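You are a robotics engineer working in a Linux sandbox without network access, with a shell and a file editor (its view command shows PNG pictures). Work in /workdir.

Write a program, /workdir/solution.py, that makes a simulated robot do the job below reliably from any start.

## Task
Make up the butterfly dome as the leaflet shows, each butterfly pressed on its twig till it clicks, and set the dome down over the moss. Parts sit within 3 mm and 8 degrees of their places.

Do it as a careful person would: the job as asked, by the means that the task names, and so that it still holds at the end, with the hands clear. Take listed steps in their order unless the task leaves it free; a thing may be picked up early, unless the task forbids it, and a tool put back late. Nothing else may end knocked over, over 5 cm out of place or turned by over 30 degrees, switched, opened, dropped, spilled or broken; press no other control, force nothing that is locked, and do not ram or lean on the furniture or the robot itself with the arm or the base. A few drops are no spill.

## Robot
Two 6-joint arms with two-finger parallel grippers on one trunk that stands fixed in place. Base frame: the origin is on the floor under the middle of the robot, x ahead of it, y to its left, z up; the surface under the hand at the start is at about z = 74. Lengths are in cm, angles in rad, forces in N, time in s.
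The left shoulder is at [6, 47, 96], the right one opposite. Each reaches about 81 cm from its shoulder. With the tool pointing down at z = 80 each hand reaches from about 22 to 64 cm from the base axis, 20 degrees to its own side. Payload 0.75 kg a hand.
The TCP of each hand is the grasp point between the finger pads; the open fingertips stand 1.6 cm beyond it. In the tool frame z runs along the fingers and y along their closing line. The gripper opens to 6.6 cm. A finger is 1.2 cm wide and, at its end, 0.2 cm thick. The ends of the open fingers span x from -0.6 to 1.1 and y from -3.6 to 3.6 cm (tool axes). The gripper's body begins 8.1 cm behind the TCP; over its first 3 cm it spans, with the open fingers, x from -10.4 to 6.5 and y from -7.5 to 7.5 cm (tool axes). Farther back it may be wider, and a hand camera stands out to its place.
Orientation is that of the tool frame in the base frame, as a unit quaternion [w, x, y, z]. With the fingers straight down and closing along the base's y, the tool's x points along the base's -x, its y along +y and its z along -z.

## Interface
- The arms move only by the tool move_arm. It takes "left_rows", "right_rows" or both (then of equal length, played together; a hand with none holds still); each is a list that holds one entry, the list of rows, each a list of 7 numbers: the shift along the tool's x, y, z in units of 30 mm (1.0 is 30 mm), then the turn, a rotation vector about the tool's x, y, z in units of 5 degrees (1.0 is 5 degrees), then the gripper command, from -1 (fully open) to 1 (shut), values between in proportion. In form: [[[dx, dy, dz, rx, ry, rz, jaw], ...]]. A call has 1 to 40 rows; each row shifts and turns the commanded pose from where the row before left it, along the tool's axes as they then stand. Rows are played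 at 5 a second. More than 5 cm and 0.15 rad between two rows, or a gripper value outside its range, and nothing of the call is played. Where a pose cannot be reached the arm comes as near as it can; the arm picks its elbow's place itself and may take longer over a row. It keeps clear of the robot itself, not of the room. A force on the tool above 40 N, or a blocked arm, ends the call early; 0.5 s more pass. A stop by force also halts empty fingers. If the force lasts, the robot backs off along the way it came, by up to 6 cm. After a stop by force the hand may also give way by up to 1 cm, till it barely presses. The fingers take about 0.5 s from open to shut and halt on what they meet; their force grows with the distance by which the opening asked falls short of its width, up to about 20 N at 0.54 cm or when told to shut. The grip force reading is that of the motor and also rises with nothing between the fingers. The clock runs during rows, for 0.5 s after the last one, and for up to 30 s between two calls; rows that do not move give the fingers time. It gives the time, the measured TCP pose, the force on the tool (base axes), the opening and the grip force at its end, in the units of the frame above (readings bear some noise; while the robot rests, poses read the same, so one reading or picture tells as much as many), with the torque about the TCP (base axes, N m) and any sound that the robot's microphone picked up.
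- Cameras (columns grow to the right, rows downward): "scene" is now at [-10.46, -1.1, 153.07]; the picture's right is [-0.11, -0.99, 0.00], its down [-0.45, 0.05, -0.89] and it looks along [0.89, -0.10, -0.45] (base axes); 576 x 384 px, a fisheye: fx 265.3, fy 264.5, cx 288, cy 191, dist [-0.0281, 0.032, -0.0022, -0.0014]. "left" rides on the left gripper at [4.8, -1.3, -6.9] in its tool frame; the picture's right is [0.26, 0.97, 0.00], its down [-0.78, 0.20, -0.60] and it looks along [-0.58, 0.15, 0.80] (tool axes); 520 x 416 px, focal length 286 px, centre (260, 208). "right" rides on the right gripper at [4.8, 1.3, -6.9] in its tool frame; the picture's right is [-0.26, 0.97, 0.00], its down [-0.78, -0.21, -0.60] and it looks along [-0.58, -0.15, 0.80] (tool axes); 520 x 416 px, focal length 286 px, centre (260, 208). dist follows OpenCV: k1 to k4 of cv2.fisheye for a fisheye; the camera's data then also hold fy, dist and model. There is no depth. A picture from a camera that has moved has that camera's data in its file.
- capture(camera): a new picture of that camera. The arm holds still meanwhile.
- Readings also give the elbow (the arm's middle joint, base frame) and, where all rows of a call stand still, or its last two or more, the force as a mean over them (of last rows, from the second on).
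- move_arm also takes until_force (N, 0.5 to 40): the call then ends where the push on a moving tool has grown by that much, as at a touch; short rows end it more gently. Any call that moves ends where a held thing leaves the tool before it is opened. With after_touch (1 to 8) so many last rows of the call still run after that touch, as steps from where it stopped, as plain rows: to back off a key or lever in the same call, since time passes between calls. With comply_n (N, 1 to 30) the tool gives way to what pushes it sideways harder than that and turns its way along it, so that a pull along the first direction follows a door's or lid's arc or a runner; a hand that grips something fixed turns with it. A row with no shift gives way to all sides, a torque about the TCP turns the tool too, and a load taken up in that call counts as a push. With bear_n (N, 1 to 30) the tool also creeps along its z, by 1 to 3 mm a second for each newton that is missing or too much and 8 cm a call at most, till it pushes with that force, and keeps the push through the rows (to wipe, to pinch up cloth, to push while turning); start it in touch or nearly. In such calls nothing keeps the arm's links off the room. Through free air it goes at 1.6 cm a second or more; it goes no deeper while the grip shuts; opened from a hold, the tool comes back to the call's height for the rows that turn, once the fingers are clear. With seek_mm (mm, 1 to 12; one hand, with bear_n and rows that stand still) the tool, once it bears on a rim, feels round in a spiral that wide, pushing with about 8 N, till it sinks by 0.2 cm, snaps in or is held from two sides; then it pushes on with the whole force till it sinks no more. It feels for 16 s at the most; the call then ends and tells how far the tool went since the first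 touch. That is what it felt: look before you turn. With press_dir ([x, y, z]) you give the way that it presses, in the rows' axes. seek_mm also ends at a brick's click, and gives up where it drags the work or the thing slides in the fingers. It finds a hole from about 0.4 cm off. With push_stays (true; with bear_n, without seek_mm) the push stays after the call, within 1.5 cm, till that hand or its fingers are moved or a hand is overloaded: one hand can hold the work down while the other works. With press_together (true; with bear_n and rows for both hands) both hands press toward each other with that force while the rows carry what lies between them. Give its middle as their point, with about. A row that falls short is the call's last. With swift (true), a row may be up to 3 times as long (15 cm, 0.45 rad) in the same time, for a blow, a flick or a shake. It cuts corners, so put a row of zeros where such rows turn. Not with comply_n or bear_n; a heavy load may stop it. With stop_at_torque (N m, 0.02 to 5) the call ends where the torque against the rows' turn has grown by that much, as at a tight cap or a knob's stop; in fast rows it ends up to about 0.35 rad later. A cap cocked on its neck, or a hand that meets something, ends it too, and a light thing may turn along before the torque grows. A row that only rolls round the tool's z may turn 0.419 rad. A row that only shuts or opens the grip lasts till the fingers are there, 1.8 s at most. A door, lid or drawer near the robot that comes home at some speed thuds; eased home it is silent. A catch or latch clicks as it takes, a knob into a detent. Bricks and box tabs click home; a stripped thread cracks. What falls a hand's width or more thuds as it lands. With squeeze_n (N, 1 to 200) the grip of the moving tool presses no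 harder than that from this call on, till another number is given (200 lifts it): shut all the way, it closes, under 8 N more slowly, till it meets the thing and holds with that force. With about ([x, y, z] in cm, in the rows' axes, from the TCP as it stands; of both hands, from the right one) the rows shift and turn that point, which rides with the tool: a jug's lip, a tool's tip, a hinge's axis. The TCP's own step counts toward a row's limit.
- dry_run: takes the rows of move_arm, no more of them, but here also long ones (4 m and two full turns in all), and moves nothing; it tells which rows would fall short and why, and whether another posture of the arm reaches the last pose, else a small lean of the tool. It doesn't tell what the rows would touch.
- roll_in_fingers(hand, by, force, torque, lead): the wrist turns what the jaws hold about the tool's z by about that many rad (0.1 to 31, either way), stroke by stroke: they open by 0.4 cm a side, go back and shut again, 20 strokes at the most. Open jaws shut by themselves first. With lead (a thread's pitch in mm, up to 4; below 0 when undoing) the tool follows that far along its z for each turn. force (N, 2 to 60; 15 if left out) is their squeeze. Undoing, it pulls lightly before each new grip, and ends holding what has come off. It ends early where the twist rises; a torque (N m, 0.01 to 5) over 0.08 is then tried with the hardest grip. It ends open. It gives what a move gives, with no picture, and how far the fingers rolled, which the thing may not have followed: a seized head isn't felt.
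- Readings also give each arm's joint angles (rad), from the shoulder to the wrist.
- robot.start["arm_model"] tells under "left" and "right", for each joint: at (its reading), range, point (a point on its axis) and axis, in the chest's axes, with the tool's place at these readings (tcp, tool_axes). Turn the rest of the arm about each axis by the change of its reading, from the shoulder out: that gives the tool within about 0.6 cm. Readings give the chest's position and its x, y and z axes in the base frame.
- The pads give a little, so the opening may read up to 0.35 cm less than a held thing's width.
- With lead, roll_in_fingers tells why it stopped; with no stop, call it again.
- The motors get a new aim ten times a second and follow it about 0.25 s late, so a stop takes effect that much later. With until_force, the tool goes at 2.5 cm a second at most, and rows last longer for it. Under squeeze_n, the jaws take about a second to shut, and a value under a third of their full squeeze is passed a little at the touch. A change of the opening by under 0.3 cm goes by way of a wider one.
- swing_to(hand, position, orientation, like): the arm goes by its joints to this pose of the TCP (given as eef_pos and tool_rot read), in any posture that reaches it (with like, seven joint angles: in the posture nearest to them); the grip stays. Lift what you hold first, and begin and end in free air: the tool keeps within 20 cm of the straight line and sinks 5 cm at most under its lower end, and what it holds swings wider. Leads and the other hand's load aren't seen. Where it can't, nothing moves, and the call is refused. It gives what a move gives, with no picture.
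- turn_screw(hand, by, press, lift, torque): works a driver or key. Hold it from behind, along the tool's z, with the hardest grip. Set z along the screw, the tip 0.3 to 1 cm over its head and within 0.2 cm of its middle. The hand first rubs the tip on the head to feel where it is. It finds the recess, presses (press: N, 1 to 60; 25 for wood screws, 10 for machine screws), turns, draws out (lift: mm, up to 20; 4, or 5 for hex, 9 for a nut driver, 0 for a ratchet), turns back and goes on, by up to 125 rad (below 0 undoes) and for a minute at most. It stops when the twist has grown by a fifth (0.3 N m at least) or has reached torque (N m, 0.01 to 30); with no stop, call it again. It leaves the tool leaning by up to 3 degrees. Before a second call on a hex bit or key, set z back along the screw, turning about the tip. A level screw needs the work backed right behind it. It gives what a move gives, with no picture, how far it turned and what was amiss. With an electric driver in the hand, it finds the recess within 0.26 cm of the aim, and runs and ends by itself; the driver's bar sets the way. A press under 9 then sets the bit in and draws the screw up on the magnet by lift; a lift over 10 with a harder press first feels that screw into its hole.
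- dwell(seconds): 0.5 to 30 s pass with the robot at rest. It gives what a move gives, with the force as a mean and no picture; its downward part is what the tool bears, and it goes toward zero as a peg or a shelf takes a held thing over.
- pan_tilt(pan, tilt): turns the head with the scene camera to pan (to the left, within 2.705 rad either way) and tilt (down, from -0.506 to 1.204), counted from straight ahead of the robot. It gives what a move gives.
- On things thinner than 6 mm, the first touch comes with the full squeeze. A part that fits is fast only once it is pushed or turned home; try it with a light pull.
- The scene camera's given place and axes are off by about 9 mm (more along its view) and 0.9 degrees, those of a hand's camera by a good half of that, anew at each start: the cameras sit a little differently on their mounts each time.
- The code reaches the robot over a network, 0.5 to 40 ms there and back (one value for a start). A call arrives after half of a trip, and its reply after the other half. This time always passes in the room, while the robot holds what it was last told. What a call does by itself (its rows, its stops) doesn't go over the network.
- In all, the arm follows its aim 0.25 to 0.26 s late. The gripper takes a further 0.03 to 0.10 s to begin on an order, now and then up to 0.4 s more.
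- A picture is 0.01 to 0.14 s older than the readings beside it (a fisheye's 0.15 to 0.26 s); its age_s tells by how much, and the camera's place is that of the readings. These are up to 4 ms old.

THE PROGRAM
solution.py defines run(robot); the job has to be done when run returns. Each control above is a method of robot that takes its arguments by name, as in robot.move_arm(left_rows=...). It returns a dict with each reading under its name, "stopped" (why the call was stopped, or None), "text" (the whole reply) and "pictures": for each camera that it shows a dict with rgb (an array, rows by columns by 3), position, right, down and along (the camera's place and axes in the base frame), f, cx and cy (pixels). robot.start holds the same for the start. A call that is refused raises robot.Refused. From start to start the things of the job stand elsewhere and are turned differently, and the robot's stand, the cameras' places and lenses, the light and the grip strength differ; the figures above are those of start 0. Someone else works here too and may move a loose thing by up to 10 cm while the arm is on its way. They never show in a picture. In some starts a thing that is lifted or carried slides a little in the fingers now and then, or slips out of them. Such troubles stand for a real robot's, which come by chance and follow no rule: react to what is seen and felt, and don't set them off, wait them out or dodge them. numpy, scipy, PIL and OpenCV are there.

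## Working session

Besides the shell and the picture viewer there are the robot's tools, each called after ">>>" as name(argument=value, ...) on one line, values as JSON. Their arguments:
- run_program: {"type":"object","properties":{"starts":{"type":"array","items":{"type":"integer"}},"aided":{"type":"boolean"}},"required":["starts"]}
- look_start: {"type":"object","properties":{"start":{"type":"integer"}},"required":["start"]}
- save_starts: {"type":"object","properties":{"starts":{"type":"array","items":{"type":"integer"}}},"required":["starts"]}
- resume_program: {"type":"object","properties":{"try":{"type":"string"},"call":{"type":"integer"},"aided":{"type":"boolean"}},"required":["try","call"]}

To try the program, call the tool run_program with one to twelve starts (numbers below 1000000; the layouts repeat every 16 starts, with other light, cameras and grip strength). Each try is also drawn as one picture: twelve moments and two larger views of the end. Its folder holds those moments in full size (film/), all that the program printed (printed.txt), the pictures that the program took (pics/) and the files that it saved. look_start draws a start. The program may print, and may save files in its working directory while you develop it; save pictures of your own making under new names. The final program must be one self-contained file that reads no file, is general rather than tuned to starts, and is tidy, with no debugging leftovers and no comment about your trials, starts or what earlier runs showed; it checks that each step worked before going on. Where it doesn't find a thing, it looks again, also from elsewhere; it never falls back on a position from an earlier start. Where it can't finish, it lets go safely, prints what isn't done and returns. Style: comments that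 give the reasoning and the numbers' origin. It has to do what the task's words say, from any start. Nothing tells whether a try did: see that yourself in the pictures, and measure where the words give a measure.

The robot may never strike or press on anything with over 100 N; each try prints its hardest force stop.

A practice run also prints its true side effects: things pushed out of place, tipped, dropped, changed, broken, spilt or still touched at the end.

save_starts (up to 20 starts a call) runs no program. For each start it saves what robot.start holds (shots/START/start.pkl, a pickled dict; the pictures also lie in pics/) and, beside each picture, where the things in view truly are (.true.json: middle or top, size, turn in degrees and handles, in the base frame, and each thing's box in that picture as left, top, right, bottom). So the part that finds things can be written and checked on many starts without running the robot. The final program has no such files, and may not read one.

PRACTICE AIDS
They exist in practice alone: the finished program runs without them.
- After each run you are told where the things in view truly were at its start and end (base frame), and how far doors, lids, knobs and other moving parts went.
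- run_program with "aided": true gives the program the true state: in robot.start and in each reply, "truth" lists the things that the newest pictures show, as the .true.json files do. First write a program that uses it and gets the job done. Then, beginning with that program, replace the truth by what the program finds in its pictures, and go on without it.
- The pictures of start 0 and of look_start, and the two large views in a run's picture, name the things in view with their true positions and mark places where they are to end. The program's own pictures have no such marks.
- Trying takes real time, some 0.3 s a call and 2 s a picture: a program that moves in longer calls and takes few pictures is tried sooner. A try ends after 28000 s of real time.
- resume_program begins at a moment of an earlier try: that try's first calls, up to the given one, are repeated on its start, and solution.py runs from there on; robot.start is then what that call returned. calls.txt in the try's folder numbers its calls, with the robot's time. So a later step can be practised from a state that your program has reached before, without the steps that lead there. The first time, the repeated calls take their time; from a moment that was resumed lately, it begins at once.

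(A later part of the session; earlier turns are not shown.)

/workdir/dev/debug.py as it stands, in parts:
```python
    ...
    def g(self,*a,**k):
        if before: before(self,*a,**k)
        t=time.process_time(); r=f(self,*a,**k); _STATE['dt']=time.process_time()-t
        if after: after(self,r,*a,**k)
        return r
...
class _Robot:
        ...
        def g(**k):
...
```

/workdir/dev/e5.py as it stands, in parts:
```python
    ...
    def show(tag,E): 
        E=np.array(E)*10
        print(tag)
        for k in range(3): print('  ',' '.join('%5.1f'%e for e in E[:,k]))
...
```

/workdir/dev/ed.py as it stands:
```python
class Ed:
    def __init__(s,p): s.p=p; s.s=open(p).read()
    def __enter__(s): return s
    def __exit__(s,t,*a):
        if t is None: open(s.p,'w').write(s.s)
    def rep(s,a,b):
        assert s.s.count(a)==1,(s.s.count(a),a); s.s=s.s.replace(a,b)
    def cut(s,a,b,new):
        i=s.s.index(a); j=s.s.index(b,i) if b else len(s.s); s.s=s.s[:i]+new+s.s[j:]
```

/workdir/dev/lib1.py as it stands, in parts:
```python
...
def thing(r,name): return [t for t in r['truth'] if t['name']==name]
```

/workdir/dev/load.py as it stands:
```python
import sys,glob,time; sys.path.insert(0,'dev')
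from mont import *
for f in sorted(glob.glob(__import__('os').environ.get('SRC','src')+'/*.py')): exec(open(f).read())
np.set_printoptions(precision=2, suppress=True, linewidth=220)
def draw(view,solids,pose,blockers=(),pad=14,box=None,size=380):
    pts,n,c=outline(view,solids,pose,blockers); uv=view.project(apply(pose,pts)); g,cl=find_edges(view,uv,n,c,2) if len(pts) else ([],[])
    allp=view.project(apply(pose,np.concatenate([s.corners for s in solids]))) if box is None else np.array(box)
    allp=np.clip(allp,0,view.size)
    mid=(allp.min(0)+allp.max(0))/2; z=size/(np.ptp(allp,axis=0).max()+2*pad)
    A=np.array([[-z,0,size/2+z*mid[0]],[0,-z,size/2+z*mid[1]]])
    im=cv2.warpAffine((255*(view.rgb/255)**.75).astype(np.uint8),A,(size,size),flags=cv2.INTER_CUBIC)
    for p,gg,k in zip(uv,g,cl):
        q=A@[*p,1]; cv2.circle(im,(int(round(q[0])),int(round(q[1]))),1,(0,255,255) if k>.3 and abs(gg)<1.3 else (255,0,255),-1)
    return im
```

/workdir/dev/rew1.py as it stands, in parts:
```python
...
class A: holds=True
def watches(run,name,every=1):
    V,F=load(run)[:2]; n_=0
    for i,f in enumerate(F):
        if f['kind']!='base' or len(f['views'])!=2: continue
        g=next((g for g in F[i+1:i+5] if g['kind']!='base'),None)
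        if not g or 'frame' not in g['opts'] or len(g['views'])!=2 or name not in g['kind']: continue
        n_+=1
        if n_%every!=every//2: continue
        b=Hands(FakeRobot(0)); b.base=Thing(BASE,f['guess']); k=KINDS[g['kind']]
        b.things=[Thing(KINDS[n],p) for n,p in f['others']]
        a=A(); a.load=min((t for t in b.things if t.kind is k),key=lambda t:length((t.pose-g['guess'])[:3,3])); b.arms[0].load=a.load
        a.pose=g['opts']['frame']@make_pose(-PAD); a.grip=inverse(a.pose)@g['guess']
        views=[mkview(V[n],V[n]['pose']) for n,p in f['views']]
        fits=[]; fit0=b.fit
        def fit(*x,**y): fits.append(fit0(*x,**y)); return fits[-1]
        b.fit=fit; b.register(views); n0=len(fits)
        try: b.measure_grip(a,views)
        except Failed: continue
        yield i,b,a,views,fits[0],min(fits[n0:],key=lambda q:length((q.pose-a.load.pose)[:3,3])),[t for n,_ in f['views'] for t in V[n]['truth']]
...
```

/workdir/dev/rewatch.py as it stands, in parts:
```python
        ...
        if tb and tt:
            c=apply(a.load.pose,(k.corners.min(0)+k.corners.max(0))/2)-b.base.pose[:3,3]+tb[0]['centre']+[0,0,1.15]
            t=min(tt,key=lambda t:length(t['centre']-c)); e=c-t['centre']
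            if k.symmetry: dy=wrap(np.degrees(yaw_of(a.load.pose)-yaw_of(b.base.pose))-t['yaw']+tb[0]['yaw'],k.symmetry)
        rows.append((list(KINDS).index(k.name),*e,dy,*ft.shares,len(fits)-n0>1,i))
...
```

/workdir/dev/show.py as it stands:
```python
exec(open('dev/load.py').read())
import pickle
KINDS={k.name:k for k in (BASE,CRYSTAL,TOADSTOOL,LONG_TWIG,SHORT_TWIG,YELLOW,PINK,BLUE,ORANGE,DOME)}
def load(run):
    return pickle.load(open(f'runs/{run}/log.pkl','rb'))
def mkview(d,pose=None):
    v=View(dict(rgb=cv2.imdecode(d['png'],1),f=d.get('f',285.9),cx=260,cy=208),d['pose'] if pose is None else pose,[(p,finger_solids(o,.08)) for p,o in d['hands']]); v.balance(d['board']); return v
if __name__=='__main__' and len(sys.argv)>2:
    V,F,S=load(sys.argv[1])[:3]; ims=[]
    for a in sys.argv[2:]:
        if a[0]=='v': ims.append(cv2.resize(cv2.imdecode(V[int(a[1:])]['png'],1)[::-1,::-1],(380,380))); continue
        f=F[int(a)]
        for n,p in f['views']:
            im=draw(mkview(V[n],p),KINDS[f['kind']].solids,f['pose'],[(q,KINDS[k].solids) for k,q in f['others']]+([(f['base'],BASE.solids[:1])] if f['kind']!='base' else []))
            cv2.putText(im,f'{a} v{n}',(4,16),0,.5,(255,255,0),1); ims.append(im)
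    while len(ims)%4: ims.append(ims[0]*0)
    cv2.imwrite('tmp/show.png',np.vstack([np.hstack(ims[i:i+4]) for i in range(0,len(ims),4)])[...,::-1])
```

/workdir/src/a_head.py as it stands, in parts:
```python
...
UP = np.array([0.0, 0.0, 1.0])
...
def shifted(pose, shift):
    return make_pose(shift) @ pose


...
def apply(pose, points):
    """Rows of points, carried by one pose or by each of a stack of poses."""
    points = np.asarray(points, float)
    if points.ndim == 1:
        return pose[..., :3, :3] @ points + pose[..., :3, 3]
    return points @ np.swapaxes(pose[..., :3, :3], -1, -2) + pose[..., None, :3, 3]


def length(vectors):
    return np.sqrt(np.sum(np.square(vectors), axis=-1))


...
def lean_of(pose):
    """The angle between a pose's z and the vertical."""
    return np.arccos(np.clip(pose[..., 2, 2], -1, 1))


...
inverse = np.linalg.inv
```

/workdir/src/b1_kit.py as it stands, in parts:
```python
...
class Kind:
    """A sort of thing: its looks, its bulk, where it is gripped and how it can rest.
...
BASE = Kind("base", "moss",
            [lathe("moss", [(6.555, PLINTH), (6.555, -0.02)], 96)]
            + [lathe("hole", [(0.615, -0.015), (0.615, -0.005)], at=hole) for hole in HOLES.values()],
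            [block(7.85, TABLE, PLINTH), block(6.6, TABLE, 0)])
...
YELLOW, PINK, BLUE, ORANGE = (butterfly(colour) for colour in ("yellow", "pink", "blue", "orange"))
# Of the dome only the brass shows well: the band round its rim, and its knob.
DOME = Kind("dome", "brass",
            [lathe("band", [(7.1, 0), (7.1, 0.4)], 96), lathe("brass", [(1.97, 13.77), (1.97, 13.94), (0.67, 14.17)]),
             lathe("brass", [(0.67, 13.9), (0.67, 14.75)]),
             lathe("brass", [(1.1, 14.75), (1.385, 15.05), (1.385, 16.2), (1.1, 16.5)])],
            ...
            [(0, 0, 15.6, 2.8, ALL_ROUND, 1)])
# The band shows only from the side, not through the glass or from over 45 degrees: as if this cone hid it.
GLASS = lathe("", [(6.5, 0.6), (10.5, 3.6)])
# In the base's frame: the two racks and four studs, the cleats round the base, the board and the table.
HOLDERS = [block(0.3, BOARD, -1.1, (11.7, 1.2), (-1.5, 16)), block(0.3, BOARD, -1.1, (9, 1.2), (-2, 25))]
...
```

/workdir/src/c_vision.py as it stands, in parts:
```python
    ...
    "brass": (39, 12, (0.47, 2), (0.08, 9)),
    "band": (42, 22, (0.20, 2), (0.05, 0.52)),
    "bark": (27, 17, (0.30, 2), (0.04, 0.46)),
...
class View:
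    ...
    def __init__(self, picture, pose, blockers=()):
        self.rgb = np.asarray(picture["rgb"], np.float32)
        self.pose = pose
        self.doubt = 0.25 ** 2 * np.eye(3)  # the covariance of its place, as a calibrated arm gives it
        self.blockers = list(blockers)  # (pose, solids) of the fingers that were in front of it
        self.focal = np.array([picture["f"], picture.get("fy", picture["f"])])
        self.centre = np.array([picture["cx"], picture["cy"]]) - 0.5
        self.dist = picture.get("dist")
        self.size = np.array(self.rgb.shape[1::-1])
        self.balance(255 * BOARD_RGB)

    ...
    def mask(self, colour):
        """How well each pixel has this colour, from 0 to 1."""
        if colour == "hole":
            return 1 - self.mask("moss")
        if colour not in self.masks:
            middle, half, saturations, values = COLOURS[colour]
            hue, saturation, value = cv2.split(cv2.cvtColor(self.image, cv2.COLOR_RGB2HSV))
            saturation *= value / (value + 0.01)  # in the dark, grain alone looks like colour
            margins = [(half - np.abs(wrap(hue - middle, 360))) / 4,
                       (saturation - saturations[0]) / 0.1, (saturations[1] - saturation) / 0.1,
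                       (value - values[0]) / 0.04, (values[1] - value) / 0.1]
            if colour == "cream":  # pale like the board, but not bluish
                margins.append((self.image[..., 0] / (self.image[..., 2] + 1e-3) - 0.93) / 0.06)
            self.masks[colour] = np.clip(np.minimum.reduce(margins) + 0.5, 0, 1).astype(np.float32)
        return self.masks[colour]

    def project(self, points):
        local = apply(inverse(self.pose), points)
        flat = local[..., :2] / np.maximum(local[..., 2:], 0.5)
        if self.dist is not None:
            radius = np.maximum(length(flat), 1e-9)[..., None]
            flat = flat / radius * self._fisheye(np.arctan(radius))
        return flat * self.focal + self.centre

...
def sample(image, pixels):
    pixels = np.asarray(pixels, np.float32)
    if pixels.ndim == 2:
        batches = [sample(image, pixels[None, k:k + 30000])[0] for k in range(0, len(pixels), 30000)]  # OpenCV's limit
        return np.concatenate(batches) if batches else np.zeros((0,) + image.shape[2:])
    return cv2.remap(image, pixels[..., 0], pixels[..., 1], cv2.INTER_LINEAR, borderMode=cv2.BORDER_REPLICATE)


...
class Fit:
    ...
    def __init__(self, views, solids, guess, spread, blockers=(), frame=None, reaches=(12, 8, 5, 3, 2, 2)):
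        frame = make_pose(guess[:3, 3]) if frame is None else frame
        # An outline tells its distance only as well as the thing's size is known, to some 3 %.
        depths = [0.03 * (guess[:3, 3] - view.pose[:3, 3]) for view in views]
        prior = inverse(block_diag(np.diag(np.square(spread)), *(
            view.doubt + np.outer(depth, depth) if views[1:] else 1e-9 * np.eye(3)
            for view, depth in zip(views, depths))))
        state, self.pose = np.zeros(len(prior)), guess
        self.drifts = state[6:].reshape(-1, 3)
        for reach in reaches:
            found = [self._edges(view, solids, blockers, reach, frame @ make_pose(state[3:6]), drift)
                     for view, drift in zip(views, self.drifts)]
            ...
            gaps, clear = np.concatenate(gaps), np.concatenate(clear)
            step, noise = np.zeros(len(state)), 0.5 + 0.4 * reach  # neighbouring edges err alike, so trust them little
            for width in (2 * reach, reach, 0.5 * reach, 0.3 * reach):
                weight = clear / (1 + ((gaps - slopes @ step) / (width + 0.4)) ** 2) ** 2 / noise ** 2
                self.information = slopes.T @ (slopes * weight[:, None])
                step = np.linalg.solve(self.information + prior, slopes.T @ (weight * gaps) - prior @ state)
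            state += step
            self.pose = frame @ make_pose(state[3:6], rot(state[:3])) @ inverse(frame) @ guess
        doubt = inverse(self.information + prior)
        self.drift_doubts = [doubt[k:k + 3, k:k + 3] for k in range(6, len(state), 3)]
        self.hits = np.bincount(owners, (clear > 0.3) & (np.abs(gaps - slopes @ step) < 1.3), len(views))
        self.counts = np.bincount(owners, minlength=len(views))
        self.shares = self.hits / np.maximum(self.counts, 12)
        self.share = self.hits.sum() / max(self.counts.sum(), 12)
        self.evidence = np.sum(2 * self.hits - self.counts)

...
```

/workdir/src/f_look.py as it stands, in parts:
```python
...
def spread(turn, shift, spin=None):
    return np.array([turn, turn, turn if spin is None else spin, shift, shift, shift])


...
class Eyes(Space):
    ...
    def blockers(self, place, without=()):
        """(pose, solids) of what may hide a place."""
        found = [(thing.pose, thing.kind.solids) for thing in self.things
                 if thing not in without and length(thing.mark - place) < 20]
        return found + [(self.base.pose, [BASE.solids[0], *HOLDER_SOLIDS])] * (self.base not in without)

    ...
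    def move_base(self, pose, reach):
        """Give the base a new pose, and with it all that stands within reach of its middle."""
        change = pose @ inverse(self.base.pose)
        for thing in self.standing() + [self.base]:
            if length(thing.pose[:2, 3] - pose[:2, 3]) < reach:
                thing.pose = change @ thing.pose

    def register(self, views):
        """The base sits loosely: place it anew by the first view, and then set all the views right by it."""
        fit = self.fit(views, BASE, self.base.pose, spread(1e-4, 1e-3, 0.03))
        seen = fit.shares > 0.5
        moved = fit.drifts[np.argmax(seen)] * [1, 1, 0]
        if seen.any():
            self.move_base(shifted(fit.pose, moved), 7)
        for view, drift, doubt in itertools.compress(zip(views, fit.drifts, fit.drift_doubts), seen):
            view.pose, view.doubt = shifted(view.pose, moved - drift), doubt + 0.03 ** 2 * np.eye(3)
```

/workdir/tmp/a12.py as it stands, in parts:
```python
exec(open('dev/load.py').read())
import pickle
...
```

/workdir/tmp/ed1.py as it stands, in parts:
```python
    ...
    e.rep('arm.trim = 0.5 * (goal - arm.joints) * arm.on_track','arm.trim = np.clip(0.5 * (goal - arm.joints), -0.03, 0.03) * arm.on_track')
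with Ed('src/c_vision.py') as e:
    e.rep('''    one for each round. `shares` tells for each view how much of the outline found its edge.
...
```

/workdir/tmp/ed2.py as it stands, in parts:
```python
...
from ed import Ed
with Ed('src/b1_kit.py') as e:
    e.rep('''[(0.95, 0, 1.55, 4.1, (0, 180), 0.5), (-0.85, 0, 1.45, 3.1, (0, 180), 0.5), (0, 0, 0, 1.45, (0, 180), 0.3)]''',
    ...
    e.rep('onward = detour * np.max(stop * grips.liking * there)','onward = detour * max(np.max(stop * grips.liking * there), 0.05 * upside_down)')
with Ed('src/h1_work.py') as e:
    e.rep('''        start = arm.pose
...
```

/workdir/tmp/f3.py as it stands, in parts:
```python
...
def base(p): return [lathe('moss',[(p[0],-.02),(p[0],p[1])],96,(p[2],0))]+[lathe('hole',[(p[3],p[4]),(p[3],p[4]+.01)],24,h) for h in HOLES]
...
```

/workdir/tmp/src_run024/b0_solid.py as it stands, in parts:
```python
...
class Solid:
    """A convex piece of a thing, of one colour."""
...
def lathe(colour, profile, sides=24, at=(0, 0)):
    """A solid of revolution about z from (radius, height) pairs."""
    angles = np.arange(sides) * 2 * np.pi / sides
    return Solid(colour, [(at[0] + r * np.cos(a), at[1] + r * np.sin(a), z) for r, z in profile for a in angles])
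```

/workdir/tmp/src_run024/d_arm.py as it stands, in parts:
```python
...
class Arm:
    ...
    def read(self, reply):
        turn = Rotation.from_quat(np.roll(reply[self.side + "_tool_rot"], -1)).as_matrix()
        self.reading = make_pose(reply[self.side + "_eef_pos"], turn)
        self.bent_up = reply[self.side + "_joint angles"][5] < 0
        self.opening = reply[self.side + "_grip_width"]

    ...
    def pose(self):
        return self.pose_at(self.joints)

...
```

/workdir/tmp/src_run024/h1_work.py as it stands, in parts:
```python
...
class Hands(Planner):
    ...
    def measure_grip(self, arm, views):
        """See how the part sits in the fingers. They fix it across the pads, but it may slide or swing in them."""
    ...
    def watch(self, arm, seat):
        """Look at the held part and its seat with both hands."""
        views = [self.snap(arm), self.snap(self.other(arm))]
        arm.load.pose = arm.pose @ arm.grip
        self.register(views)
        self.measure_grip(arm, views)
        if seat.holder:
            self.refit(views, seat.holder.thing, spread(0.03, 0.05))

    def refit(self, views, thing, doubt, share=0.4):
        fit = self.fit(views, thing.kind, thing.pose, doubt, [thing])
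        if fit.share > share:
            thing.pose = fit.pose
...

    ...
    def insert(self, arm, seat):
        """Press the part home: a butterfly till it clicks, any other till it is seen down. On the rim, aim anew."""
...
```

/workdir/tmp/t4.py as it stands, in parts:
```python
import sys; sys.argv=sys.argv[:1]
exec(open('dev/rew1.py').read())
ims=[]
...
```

View /workdir/tmp/show.png

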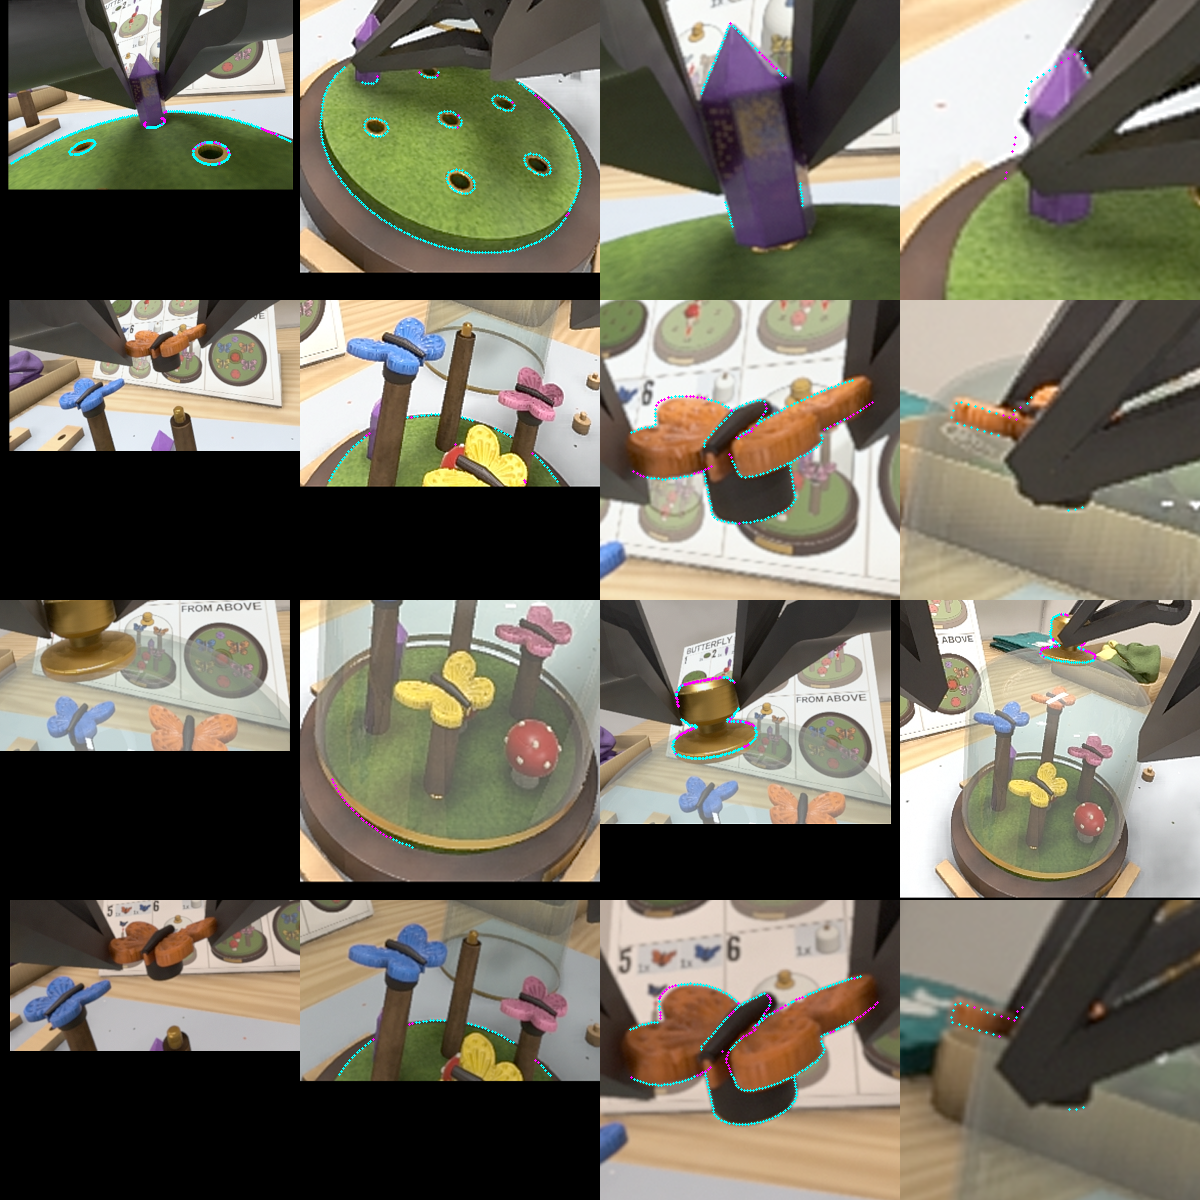

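```bash
cd /workdir && for r in 021_start15 022_start13 022_start20 024_start70; do f=$(ls runs/$r/pics/*left.json | head -1); g=$(ls runs/$r/pics/*right.json | head -1); python3 -c "
import json;print([(lambda d:(d['f'],d['cx'],d['cy']))(json.load(open(x))) for x in ('$f','$g')])"; done
python3 - <<'E'
import sys; sys.path.insert(0,'dev')
from ed import Ed
with Ed('src/c_vision.py') as e:
    e.rep('''        doubt = inverse(self.information + prior)
        self.drift_doubts = [doubt[k:k + 3, k:k + 3] for k in range(6, len(state), 3)]
''','''        self.drift_doubts = [inverse((self.information + prior)[k:k + 3, k:k + 3]) for k in range(6, len(state), 3)]
''')
    e.rep("0.03 * (guess","DEPTH * (guess")
with Ed('src/f_look.py') as e:
    e.cut('    def register',None,'''    def register(self, views, thing, doubt):
        """Measure the base, which sits loosely, or a twig anew, and set the views right by it."""
        fit = self.fit(views, thing.kind, thing.pose, doubt, [thing])
        seen = fit.shares > 0.5
        if seen.any() and thing is self.base:
            self.move_base(fit.pose, 7)
        elif seen.any():
            thing.pose = fit.pose
        for view, drift, left in itertools.compress(zip(views, fit.drifts, fit.drift_doubts), seen):
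            view.pose, view.doubt = shifted(view.pose, -drift), left + FLOOR ** 2 * np.eye(3)
''')
with Ed('src/h1_work.py') as e:
    e.rep('''        self.register(views)
        self.measure_grip(arm, views)
        if seat.holder:
            self.refit(views, seat.holder.thing, spread(0.03, 0.05))
''','''        self.measure_seat(views, seat)
        self.measure_grip(arm, views)

    def measure_seat(self, views, seat):
        self.register(views, self.base, np.array([1e-4, 1e-4, 0.02, 0.15, 0.15, 1e-3]))
        if seat.holder:
            self.register(views, seat.holder.thing, spread(0.02, 0.05))
''')
    e.rep('''        self.register(views)
        if seat.holder:
            self.refit(views, seat.holder.thing, spread(0.03, 0.05))
        return''','''        self.measure_seat(views, seat)
        return''')
with Ed('dev/load.py') as e:
    e.rep("np.set_printoptions","import os; DEPTH=float(os.environ.get('DEPTH',.015)); FLOOR=float(os.environ.get('FLOOR',.03))\nnp.set_printoptions")
for p in ('dev/rewatch.py','dev/rew1.py'):
  with Ed(p) as e:
    e.rep("b.fit=fit; b.register(views); n0=len(fits)","""b.fit=fit; seat=A(); seat.holder=None
        if k.symmetry==360: seat.holder=A(); seat.holder.thing=min((t for t in b.things if t.kind.colour=='bark'),key=lambda t:length((t.pose-g['guess'])[:2,3]))
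        if hasattr(b,'measure_seat'): b.measure_seat(views,seat)
        else:
            b.register(views)
            if seat.holder: b.refit(views,seat.holder.thing,spread(.03,.05))
        n0=len(fits)""")
with Ed('dev/rewatch.py') as e:
    e.rep("[0,0,1.15]","[0,0,1.1]")
    e.rep("            if k.symmetry: dy","""            if seat.holder:
                h=seat.holder.thing; hc=apply(h.pose,h.kind.height*UP)-b.base.pose[:3,3]+tb[0]['centre']; th=[t for t in T if h.kind.name in t['name'] and length((t['centre']-hc)[:2])<1.5]
                if th: e[:2]-=(hc-th[0]['centre'])[:2]
            if k.symmetry: dy""")
E
RUNS="021_start12 021_start15 021_start3 021_start8 022_start11 022_start13 022_start18 022_start20 022_start21 022_start22 022_start25 022_start26 022_start35 022_start39"; echo $RUNS > tmp/watchruns; export OMP_NUM_THREADS=1
(SRC=tmp/src_run024 TAG=old python3 dev/rewatch.py $RUNS > tmp/w_old.txt; DEPTH=0 TAG=d0 python3 dev/rewatch.py $RUNS > tmp/w_d0.txt) & (DEPTH=0.015 TAG=d15 python3 dev/rewatch.py $RUNS > tmp/w_d15.txt; DEPTH=0.03 TAG=d30 python3 dev/rewatch.py $RUNS > tmp/w_d30.txt ); wait; for t in old d0 d15 d30; do echo $t; tail -9 tmp/w_$t.txt; done
```

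```text
[(285.9, 260.0, 208.0), (285.9, 260.0, 208.0)]
[(285.9, 260.0, 208.0), (285.9, 260.0, 208.0)]
[(285.9, 260.0, 208.0), (285.9, 260.0, 208.0)]
[(285.9, 260.0, 208.0), (285.9, 260.0, 208.0)]
old
crystal           60 med [ 0.01  0.01 -0.04] q90 [0.08 0.11 0.06] yaw q90 2.9 shares [0.78 0.67]
toadstool         117 med [-0.    0.01 -0.01] q90 [0.1  0.13 0.08] yaw q90 nan shares [0.75 0.73]
long twig         104 med [ 0.08  0.   -0.03] q90 [0.18 0.24 0.09] yaw q90 nan shares [0.76 0.52]
short twig        88 med [ 0.04 -0.03 -0.04] q90 [0.14 0.13 0.11] yaw q90 nan shares [0.79 0.54]
yellow butterfly  26 med [-0.05  0.03 -0.06] q90 [0.11 0.08 0.05] yaw q90 1.7 shares [0.83 0.77]
pink butterfly    26 med [-0.09  0.02 -0.07] q90 [0.1  0.09 0.07] yaw q90 1.5 shares [0.84 0.75]
blue butterfly    26 med [-0.08  0.02 -0.07] q90 [0.1  0.1  0.08] yaw q90 1.4 shares [0.85 0.77]
orange butterfly  24 med [-0.06  0.01 -0.08] q90 [0.1  0.07 0.08] yaw q90 2.0 shares [0.72 0.7 ]
dome              50 med [-0.05 -0.03 -0.09] q90 [0.15 0.12 0.08] yaw q90 nan shares [0.8  0.64]
d0
crystal           60 med [ 0.05 -0.   -0.03] q90 [0.08 0.09 0.07] yaw q90 3.1 shares [0.78 0.74]
toadstool         117 med [ 0.    0.   -0.01] q90 [0.12 0.14 0.07] yaw q90 nan shares [0.74 0.77]
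long twig         104 med [ 0.03  0.01 -0.01] q90 [0.08 0.08 0.07] yaw q90 nan shares [0.83 0.76]
short twig        88 med [ 0.   -0.02  0.01] q90 [0.09 0.08 0.06] yaw q90 nan shares [0.8  0.74]
yellow butterfly  26 med [-0.04  0.01 -0.06] q90 [0.07 0.07 0.05] yaw q90 1.4 shares [0.83 0.81]
pink butterfly    26 med [-0.05  0.01 -0.09] q90 [0.08 0.08 0.06] yaw q90 1.0 shares [0.84 0.85]
blue butterfly    26 med [-0.05  0.   -0.1 ] q90 [0.07 0.07 0.09] yaw q90 1.2 shares [0.86 0.86]
orange butterfly  24 med [-0.05 -0.   -0.08] q90 [0.07 0.06 0.08] yaw q90 1.6 shares [0.72 0.83]
dome              50 med [-0.05 -0.01 -0.09] q90 [0.24 0.16 0.11] yaw q90 nan shares [0.81 0.72]
d15
crystal           60 med [ 0.03 -0.01 -0.01] q90 [0.07 0.1  0.07] yaw q90 3.1 shares [0.79 0.76]
toadstool         117 med [-0.01  0.    0.  ] q90 [0.11 0.11 0.08] yaw q90 nan shares [0.75 0.78]
long twig         104 med [0.02 0.01 0.02] q90 [0.08 0.08 0.07] yaw q90 nan shares [0.84 0.77]
short twig        88 med [ 0.01 -0.03  0.01] q90 [0.08 0.08 0.07] yaw q90 nan shares [0.8  0.75]
yellow butterfly  26 med [-0.02  0.   -0.09] q90 [0.05 0.07 0.07] yaw q90 1.3 shares [0.83 0.86]
pink butterfly    26 med [-0.03  0.02 -0.13] q90 [0.07 0.07 0.11] yaw q90 1.0 shares [0.85 0.85]
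blue butterfly    26 med [-0.04  0.   -0.12] q90 [0.07 0.08 0.1 ] yaw q90 1.3 shares [0.86 0.89]
orange butterfly  24 med [-0.03  0.   -0.09] q90 [0.06 0.08 0.09] yaw q90 1.6 shares [0.72 0.85]
dome              50 med [-0.03  0.   -0.09] q90 [0.29 0.18 0.14] yaw q90 nan shares [0.81 0.73]
d30
crystal           60 med [ 0.03 -0.    0.01] q90 [0.08 0.1  0.08] yaw q90 3.1 shares [0.8  0.76]
toadstool         117 med [-0.01  0.01  0.01] q90 [0.11 0.12 0.1 ] yaw q90 nan shares [0.74 0.78]
long twig         104 med [0.03 0.01 0.03] q90 [0.08 0.08 0.08] yaw q90 nan shares [0.84 0.78]
short twig        88 med [ 0.01 -0.02  0.01] q90 [0.08 0.08 0.08] yaw q90 nan shares [0.81 0.75]
yellow butterfly  26 med [-0.01  0.01 -0.1 ] q90 [0.06 0.08 0.07] yaw q90 1.3 shares [0.83 0.87]
pink butterfly    26 med [-0.03  0.01 -0.13] q90 [0.07 0.07 0.14] yaw q90 1.0 shares [0.85 0.86]
blue butterfly    26 med [-0.05  0.   -0.11] q90 [0.08 0.07 0.09] yaw q90 1.3 shares [0.86 0.87]
orange butterfly  24 med [-0.04  0.   -0.09] q90 [0.07 0.09 0.1 ] yaw q90 1.7 shares [0.72 0.86]
dome              50 med [-0.03  0.   -0.09] q90 [0.3  0.17 0.2 ] yaw q90 nan shares [0.81 0.73]
```

```bash
cd /workdir && cat > tmp/t4.py <<'E'
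import sys; sys.argv=sys.argv[:1]
exec(open('dev/rew1.py').read())
ims=[]; E=[]
for run in open('tmp/watchruns').read().split():
    for i,b,a,views,fb,ft,T in watches(run,'dome'):
        k=a.load.kind; tb=[t for t in T if 'mossy' in t['name']]; tt=[t for t in T if t['name']=='clear dome']
        if not(tb and tt): continue
        e=apply(a.load.pose,[0,0,8.25])-b.base.pose[:3,3]+tb[0]['centre']+[0,0,1.1]-tt[0]['centre']; E.append(e)
        if length(e[:2])<.25: continue
        print(run,i,'e',e,'h %.1f'%(a.load.pose-b.base.pose)[2,3],'base',fb.shares,fb.counts,fb.drifts[1],'part',ft.shares,ft.counts,ft.drifts.ravel(),'lean %.1f/%d'%(np.degrees(lean_of(a.load.pose)),tt[0]['tilt']))
        if len(ims)>=12: continue
        ims.append(draw(views[1],BASE.solids,b.base.pose,b.blockers(b.base.mark,[b.base]),size=330,pad=30))
        ims.append(draw(views[1],k.solids,shifted(ft.pose,ft.drifts[1]),b.blockers(a.load.mark,[a.load])+[(ft.pose,[GLASS])],size=330))
E=np.array(E); print(len(E),np.median(E,0),np.quantile(np.abs(E),.9,axis=0),np.sqrt(np.mean(E**2,0)))
while len(ims)%4 or not ims: ims.append(np.zeros((330,330,3),np.uint8))
cv2.imwrite('tmp/show.png',np.vstack([np.hstack(ims[i:i+4]) for i in range(0,len(ims),4)])[...,::-1])
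E
OMP_NUM_THREADS=1 python3 tmp/t4.py | cut -c1-230
```

```text
021_start15 281 e [-0.12  0.26  0.01] h 11.7 base [0.   0.95] [  0 203] [-0.11  0.19  0.03] part [0.67 0.62] [203 130] [ 0.02  0.08 -0.16  0.16 -0.25 -0.11] lean 1.9/3
021_start15 285 e [-0.32  0.15 -0.13] h 0.4 base [0.  0.3] [ 0 70] [-0.    0.01 -0.  ] part [0.63 0.67] [204  76] [ 0.12  0.05 -0.07 -0.08  0.04 -0.04] lean 2.7/1
021_start3 255 e [0.29 0.39 0.3 ] h 11.5 base [0.  0.9] [  0 198] [0.05 0.05 0.05] part [0.93 0.48] [210 126] [-0.15 -0.31 -0.4  -0.47  0.66  0.36] lean 0.4/0
022_start20 208 e [-0.12  0.25  0.33] h 11.4 base [0.   0.94] [  0 216] [-0.07  0.1   0.  ] part [0.73 0.64] [184 114] [ 0.   -0.15 -0.4  -0.52  0.56  0.37] lean 0.6/0
022_start21 216 e [-0.3   0.3   0.11] h 11.9 base [0.   0.95] [  0 218] [-0.07  0.15  0.01] part [0.71 0.61] [240 127] [-0.02  0.02 -0.24  0.04 -0.04 -0.01] lean 2.5/3
022_start21 227 e [-0.32  0.06 -0.12] h 0.8 base [0.   0.61] [ 0 79] [ 0.02 -0.01 -0.03] part [0.69 0.91] [236  77] [ 0.13  0.12 -0.13 -0.01  0.01  0.  ] lean 3.5/2
022_start21 231 e [-0.36 -0.12 -0.1 ] h 2.0 base [0.   0.97] [ 0 95] [ 0.01 -0.01 -0.02] part [0.68 0.82] [246  79] [ 0.1   0.09 -0.11 -0.07  0.07  0.09] lean 2.1/1
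022_start21 235 e [-0.4  -0.13 -0.1 ] h 1.3 base [0.   0.94] [ 0 85] [ 0.01 -0.02 -0.04] part [0.67 0.78] [247  77] [ 0.09  0.08 -0.1  -0.05  0.06  0.08] lean 1.5/1
022_start21 239 e [-0.36 -0.12 -0.1 ] h 1.7 base [0.   0.91] [ 0 93] [ 0.   -0.01 -0.01] part [0.72 0.82] [257  77] [ 0.05  0.02 -0.04 -0.07  0.07  0.09] lean 3.2/1
022_start21 243 e [-0.42 -0.14 -0.24] h 0.7 base [0.   0.85] [ 0 71] [ 0.   -0.01 -0.01] part [0.71 0.69] [256  75] [ 0.05  0.03  0.   -0.09  0.1   0.13] lean 0.3/3
50 [-0.06  0.   -0.1 ] [0.32 0.19 0.17] [0.16 0.13 0.13]
```

View /workdir/tmp/show.png

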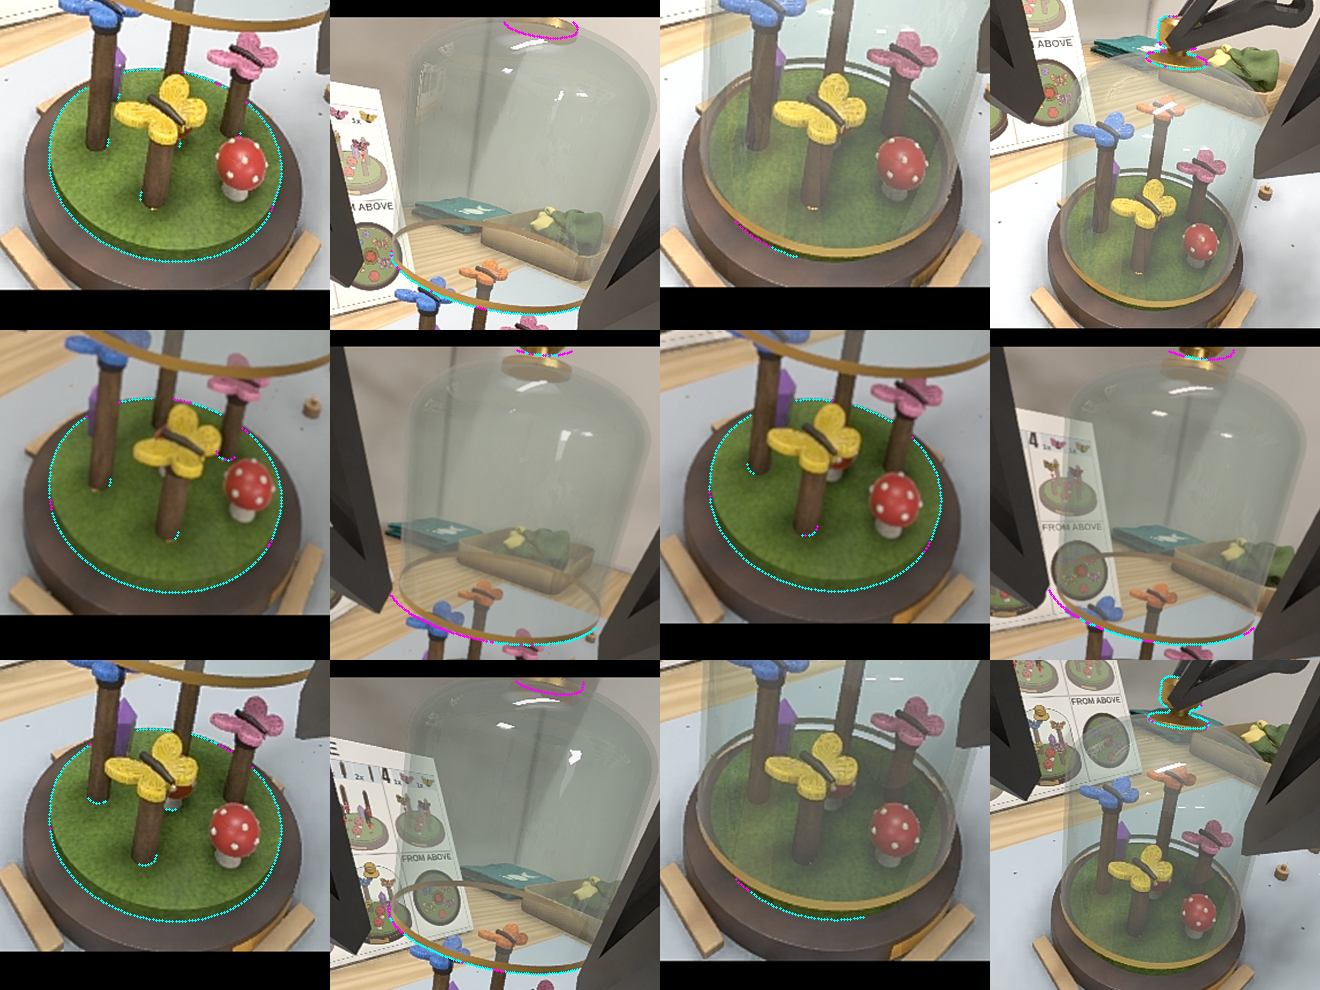

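```bash
cd /workdir && python3 - <<'E'
import sys; sys.path.insert(0,'dev')
from ed import Ed
with Ed('src/b1_kit.py') as e:
    e.rep('''# Of the dome only the brass shows well: the band round its rim, and its knob.
DOME = Kind("dome", "brass",
            [lathe("band", [(7.1, 0), (7.1, 0.4)], 96), lathe("brass", [(1.97, 13.77), (1.97, 13.94), (0.67, 14.17)]),
''','''# Of the dome only the brass shows well: the band round its rim, here in 24 convex pieces, and its knob.
BAND = [Solid("band", [(7.1 * np.cos(a), 7.1 * np.sin(a), z) for a in np.radians(start + np.arange(0, 16, 5))
                       for z in (0, 0.4)]) for start in range(0, 360, 15)]
DOME = Kind("dome", "brass",
            [*BAND, lathe("brass", [(1.97, 13.77), (1.97, 13.94), (0.67, 14.17)]),
''')
    e.cut('# The band shows only',"# In the base's frame: the two",'''GLASS = lathe("", [(6.6, 0), (6.6, 12)])  # what is seen through it is too dull to count on
''')
E
cat > tmp/t5.py <<'E'
import sys; sys.argv=sys.argv[:1]
exec(open('dev/rew1.py').read())
ims=[]
for run,ids in (('021_start15',(281,285)),('021_start3',(255,)),('022_start20',(208,)),('022_start21',(216,227))):
    for i,b,a,views,fb,ft,T in watches(run,'dome'):
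        if i not in ids: continue
        v=views[1]; box=v.project(apply(ft.pose,np.vstack([s.corners for s in BAND])))
        ims.append(draw(v,DOME.solids,shifted(ft.pose,ft.drifts[1]),b.blockers(a.load.mark,[a.load]),size=380,box=box,pad=5))
        v.rgb=np.dstack([v.mask('band')*255,v.mask('brass')*255,v.mask('moss')*255]); ims.append(draw(v,DOME.solids[-1:],ft.pose,size=380,box=box,pad=5))
        hsv=cv2.cvtColor(v.image,cv2.COLOR_RGB2HSV); P=apply(shifted(ft.pose,ft.drifts[1]),[s.middle for s in BAND]); o=np.argsort(length(P-v.pose[:3,3])); h=sample(hsv,v.project(P)); print(run,i,np.median(h[o[:6]],0),np.median(h[o[-10:]],0),ft.shares,ft.counts)
cv2.imwrite('tmp/show.png',np.vstack([np.hstack(ims[i:i+4]) for i in range(0,len(ims),4)])[...,::-1])
E
export OMP_NUM_THREADS=1; python3 tmp/t4.py | cut -c1-230; python3 tmp/t5.py
```

```text
021_start15 281 e [-0.16  0.26  0.08] h 11.7 base [0.   0.95] [  0 203] [-0.11  0.19  0.03] part [0.67 0.74] [203 209] [ 0.05  0.08 -0.24  0.05 -0.08 -0.02] lean 1.8/3
021_start8 234 e [-0.21 -0.22  0.24] h 0.6 base [0.   0.01] [ 23 204] [-0.11 -0.14 -0.15] part [0.89 0.45] [215 264] [ 0.01 -0.03 -0.26  0.24 -0.18 -0.37] lean 2.7/2
022_start21 216 e [-0.32  0.29  0.16] h 11.9 base [0.   0.95] [  0 218] [-0.07  0.15  0.01] part [0.67 0.67] [242 208] [-0.01  0.02 -0.29 -0.06  0.07  0.06] lean 2.4/3
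50 [-0.03  0.01 -0.07] [0.15 0.18 0.15] [0.09 0.11 0.1 ]
021_start15 281 [38.02  0.69  0.47] [45.    0.24  0.37] [0.67 0.74] [203 209]
021_start15 285 [41.93  0.53  0.47] [92.78  0.11  0.31] [0.62 0.66] [216 268]
021_start3 255 [35.79  0.69  0.54] [35.72  0.25  0.48] [0.91 0.42] [211 248]
022_start20 208 [36.3   0.69  0.48] [36.8   0.27  0.44] [0.74 0.58] [185 259]
022_start21 216 [36.63  0.71  0.43] [54.18  0.15  0.39] [0.67 0.67] [242 208]
022_start21 227 [41.    0.54  0.56] [140.33   0.09   0.34] [0.63 0.36] [232 266]
```

View /workdir/tmp/show.png

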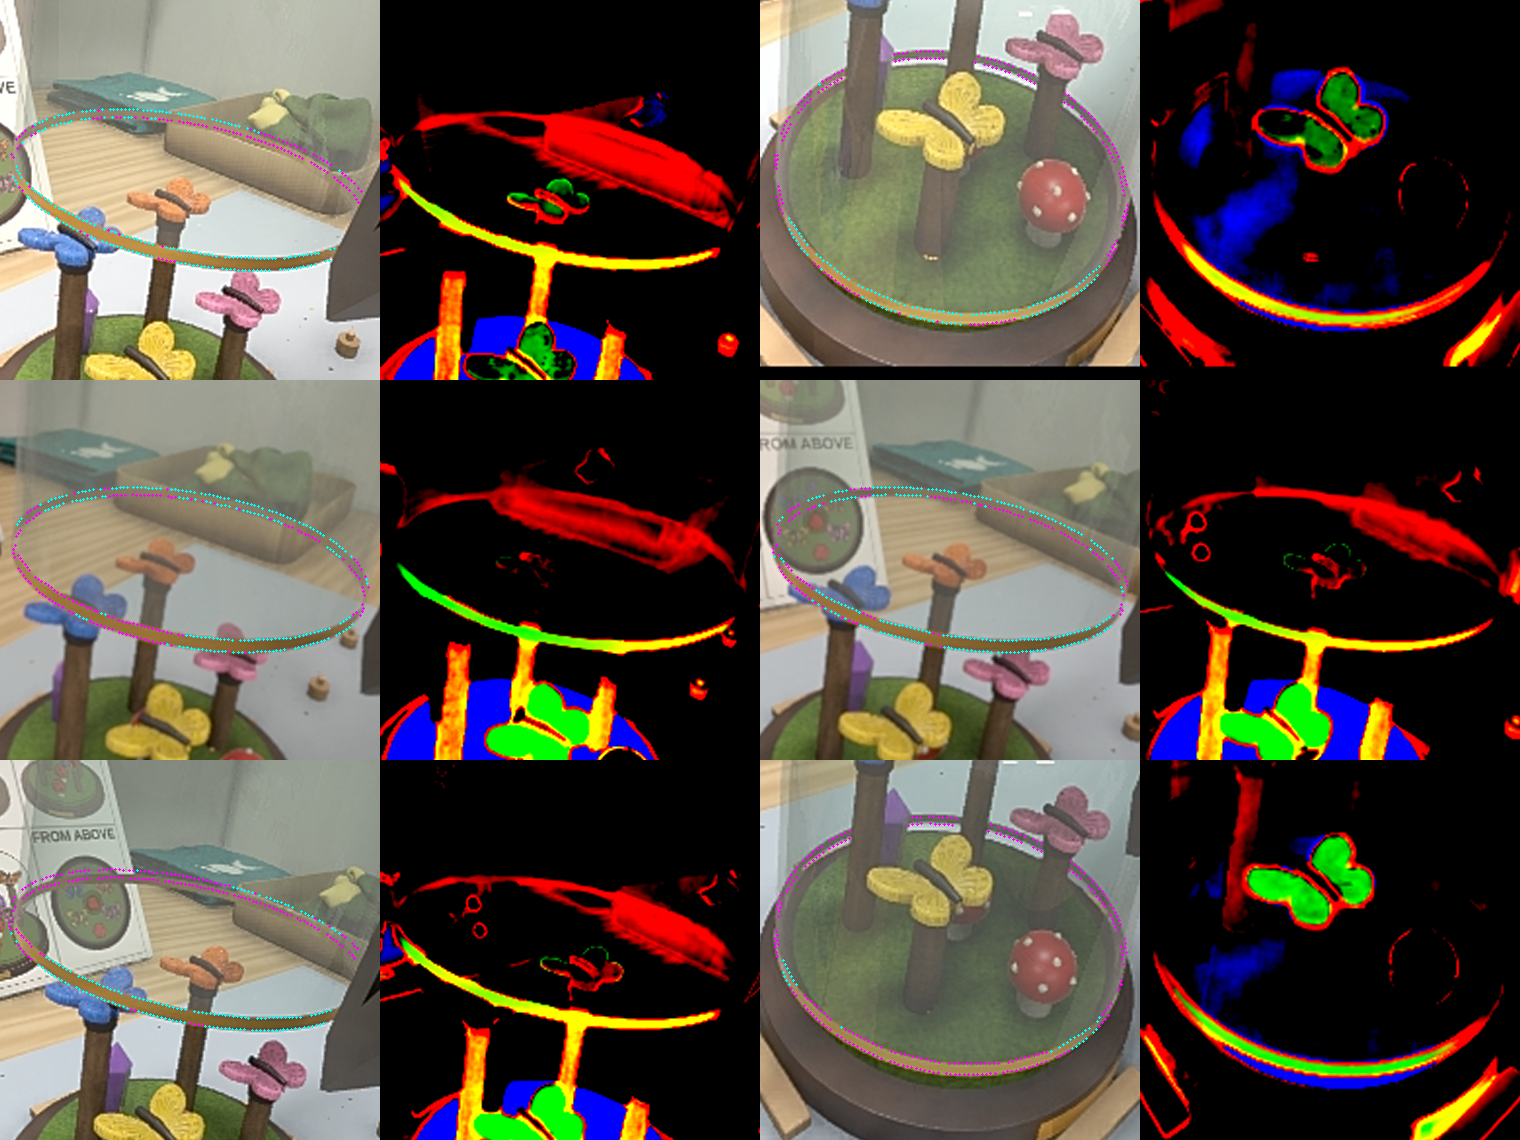

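```bash
cd /workdir && python3 - <<'E'
import sys; sys.path.insert(0,'dev')
from ed import Ed
with Ed('src/c_vision.py') as e:
    e.rep('''    "band": (42,''','''    "dull brass": (42,''')
    e.rep('''            return 1 - self.mask("moss")
''','''            return 1 - self.mask("moss")
        if colour == "band":
            return np.maximum(self.mask("brass"), self.mask("dull brass"))
''')
    e.rep("to some 3 %.\n        depths = [DEPTH *","to some 1.5 %.\n        depths = [0.015 *")
    e.rep("self.doubt = 0.25 ** 2","self.doubt = DOUBT ** 2")
with Ed('src/f_look.py') as e:
    e.rep('''        found = [(thing.pose, thing.kind.solids) for thing in self.things
''','''        found = [(thing.pose, thing.kind.solids + [GLASS] * (thing.kind is DOME)) for thing in self.things
''')
    e.rep("FLOOR ** 2","0.03 ** 2")
with Ed('dev/load.py') as e:
    e.rep("DEPTH=float(os.environ.get('DEPTH',.015)); FLOOR=float(os.environ.get('FLOOR',.03))","DOUBT=float(os.environ.get('DOUBT',.15))")
E
export OMP_NUM_THREADS=1; RUNS=$(cat tmp/watchruns)
(DOUBT=0.15 TAG=a python3 dev/rewatch.py $RUNS > tmp/w_a.txt) & (DOUBT=0.25 TAG=b python3 dev/rewatch.py $RUNS > tmp/w_b.txt); wait; for t in a b; do echo $t; tail -9 tmp/w_$t.txt; done; python3 dev/search.py 022_start20 022_start13 022_start39
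```

```text
a
crystal           60 med [ 0.03 -0.   -0.  ] q90 [0.07 0.09 0.07] yaw q90 3.1 shares [0.79 0.76]
toadstool         117 med [-0.01  0.01  0.  ] q90 [0.1  0.13 0.08] yaw q90 nan shares [0.74 0.77]
long twig         104 med [0.03 0.01 0.02] q90 [0.08 0.08 0.07] yaw q90 nan shares [0.84 0.77]
short twig        88 med [ 0.01 -0.03  0.01] q90 [0.08 0.08 0.07] yaw q90 nan shares [0.81 0.75]
yellow butterfly  26 med [-0.02  0.01 -0.09] q90 [0.06 0.08 0.07] yaw q90 1.3 shares [0.83 0.86]
pink butterfly    26 med [-0.02  0.01 -0.12] q90 [0.07 0.07 0.1 ] yaw q90 1.0 shares [0.85 0.85]
blue butterfly    26 med [-0.04  0.01 -0.12] q90 [0.07 0.06 0.1 ] yaw q90 1.3 shares [0.86 0.89]
orange butterfly  24 med [-0.04  0.   -0.09] q90 [0.07 0.07 0.09] yaw q90 1.7 shares [0.72 0.86]
dome              50 med [-0.01  0.01 -0.05] q90 [0.1  0.11 0.11] yaw q90 nan shares [0.8  0.73]
b
crystal           60 med [ 0.03 -0.01 -0.01] q90 [0.07 0.09 0.07] yaw q90 3.1 shares [0.79 0.76]
toadstool         117 med [-0.01  0.    0.  ] q90 [0.11 0.12 0.08] yaw q90 nan shares [0.75 0.78]
long twig         104 med [0.02 0.01 0.02] q90 [0.08 0.08 0.07] yaw q90 nan shares [0.84 0.77]
short twig        88 med [ 0.01 -0.03  0.01] q90 [0.08 0.09 0.07] yaw q90 nan shares [0.8  0.75]
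yellow butterfly  26 med [-0.02  0.01 -0.09] q90 [0.06 0.07 0.07] yaw q90 1.3 shares [0.83 0.86]
pink butterfly    26 med [-0.03  0.01 -0.13] q90 [0.07 0.07 0.11] yaw q90 1.0 shares [0.85 0.85]
blue butterfly    26 med [-0.04  0.   -0.12] q90 [0.07 0.06 0.1 ] yaw q90 1.3 shares [0.86 0.89]
orange butterfly  24 med [-0.04  0.   -0.09] q90 [0.06 0.07 0.09] yaw q90 1.6 shares [0.72 0.85]
dome              50 med [-0.02  0.01 -0.05] q90 [0.09 0.13 0.11] yaw q90 nan shares [0.8  0.73]
022_start20 missing ['dome'] [22] 16s
   cr 3 0/0 3 | to 4 0/0 0 | to 1 0/0 0 | lo 1 0/0 0 | sh 2 0/0 0 | sh 2 0/0 0 | lo 2 0/0 0 | ye 1 0/0 1 | pi 2 0/0 0 | bl 0 0/0 1 | or 3 0/0 0
022_start13 missing ['dome'] [21] 17s
   cr 3 0/0 -6 | to 4 0/0 0 | to 6 90/94 0 | lo 2 0/0 0 | sh 2 0/0 0 | sh 3 0/0 0 | lo 2 0/0 0 | ye 5 0/0 -0 | pi 5 0/0 -1 | bl 5 0/0 -0 | or 5 0/0 -0
022_start39 missing [] [19] 17s
   do 4 0/0 0 | cr 4 88/87 0 | to 4 0/0 0 | to 3 0/0 0 | sh 2 0/0 0 | lo 2 0/0 0 | sh 4 0/0 0 | lo 2 0/0 0 | ye 5 0/0 1 | pi 5 0/0 1 | bl 3 0/0 1 | or 5 0/0 1
```

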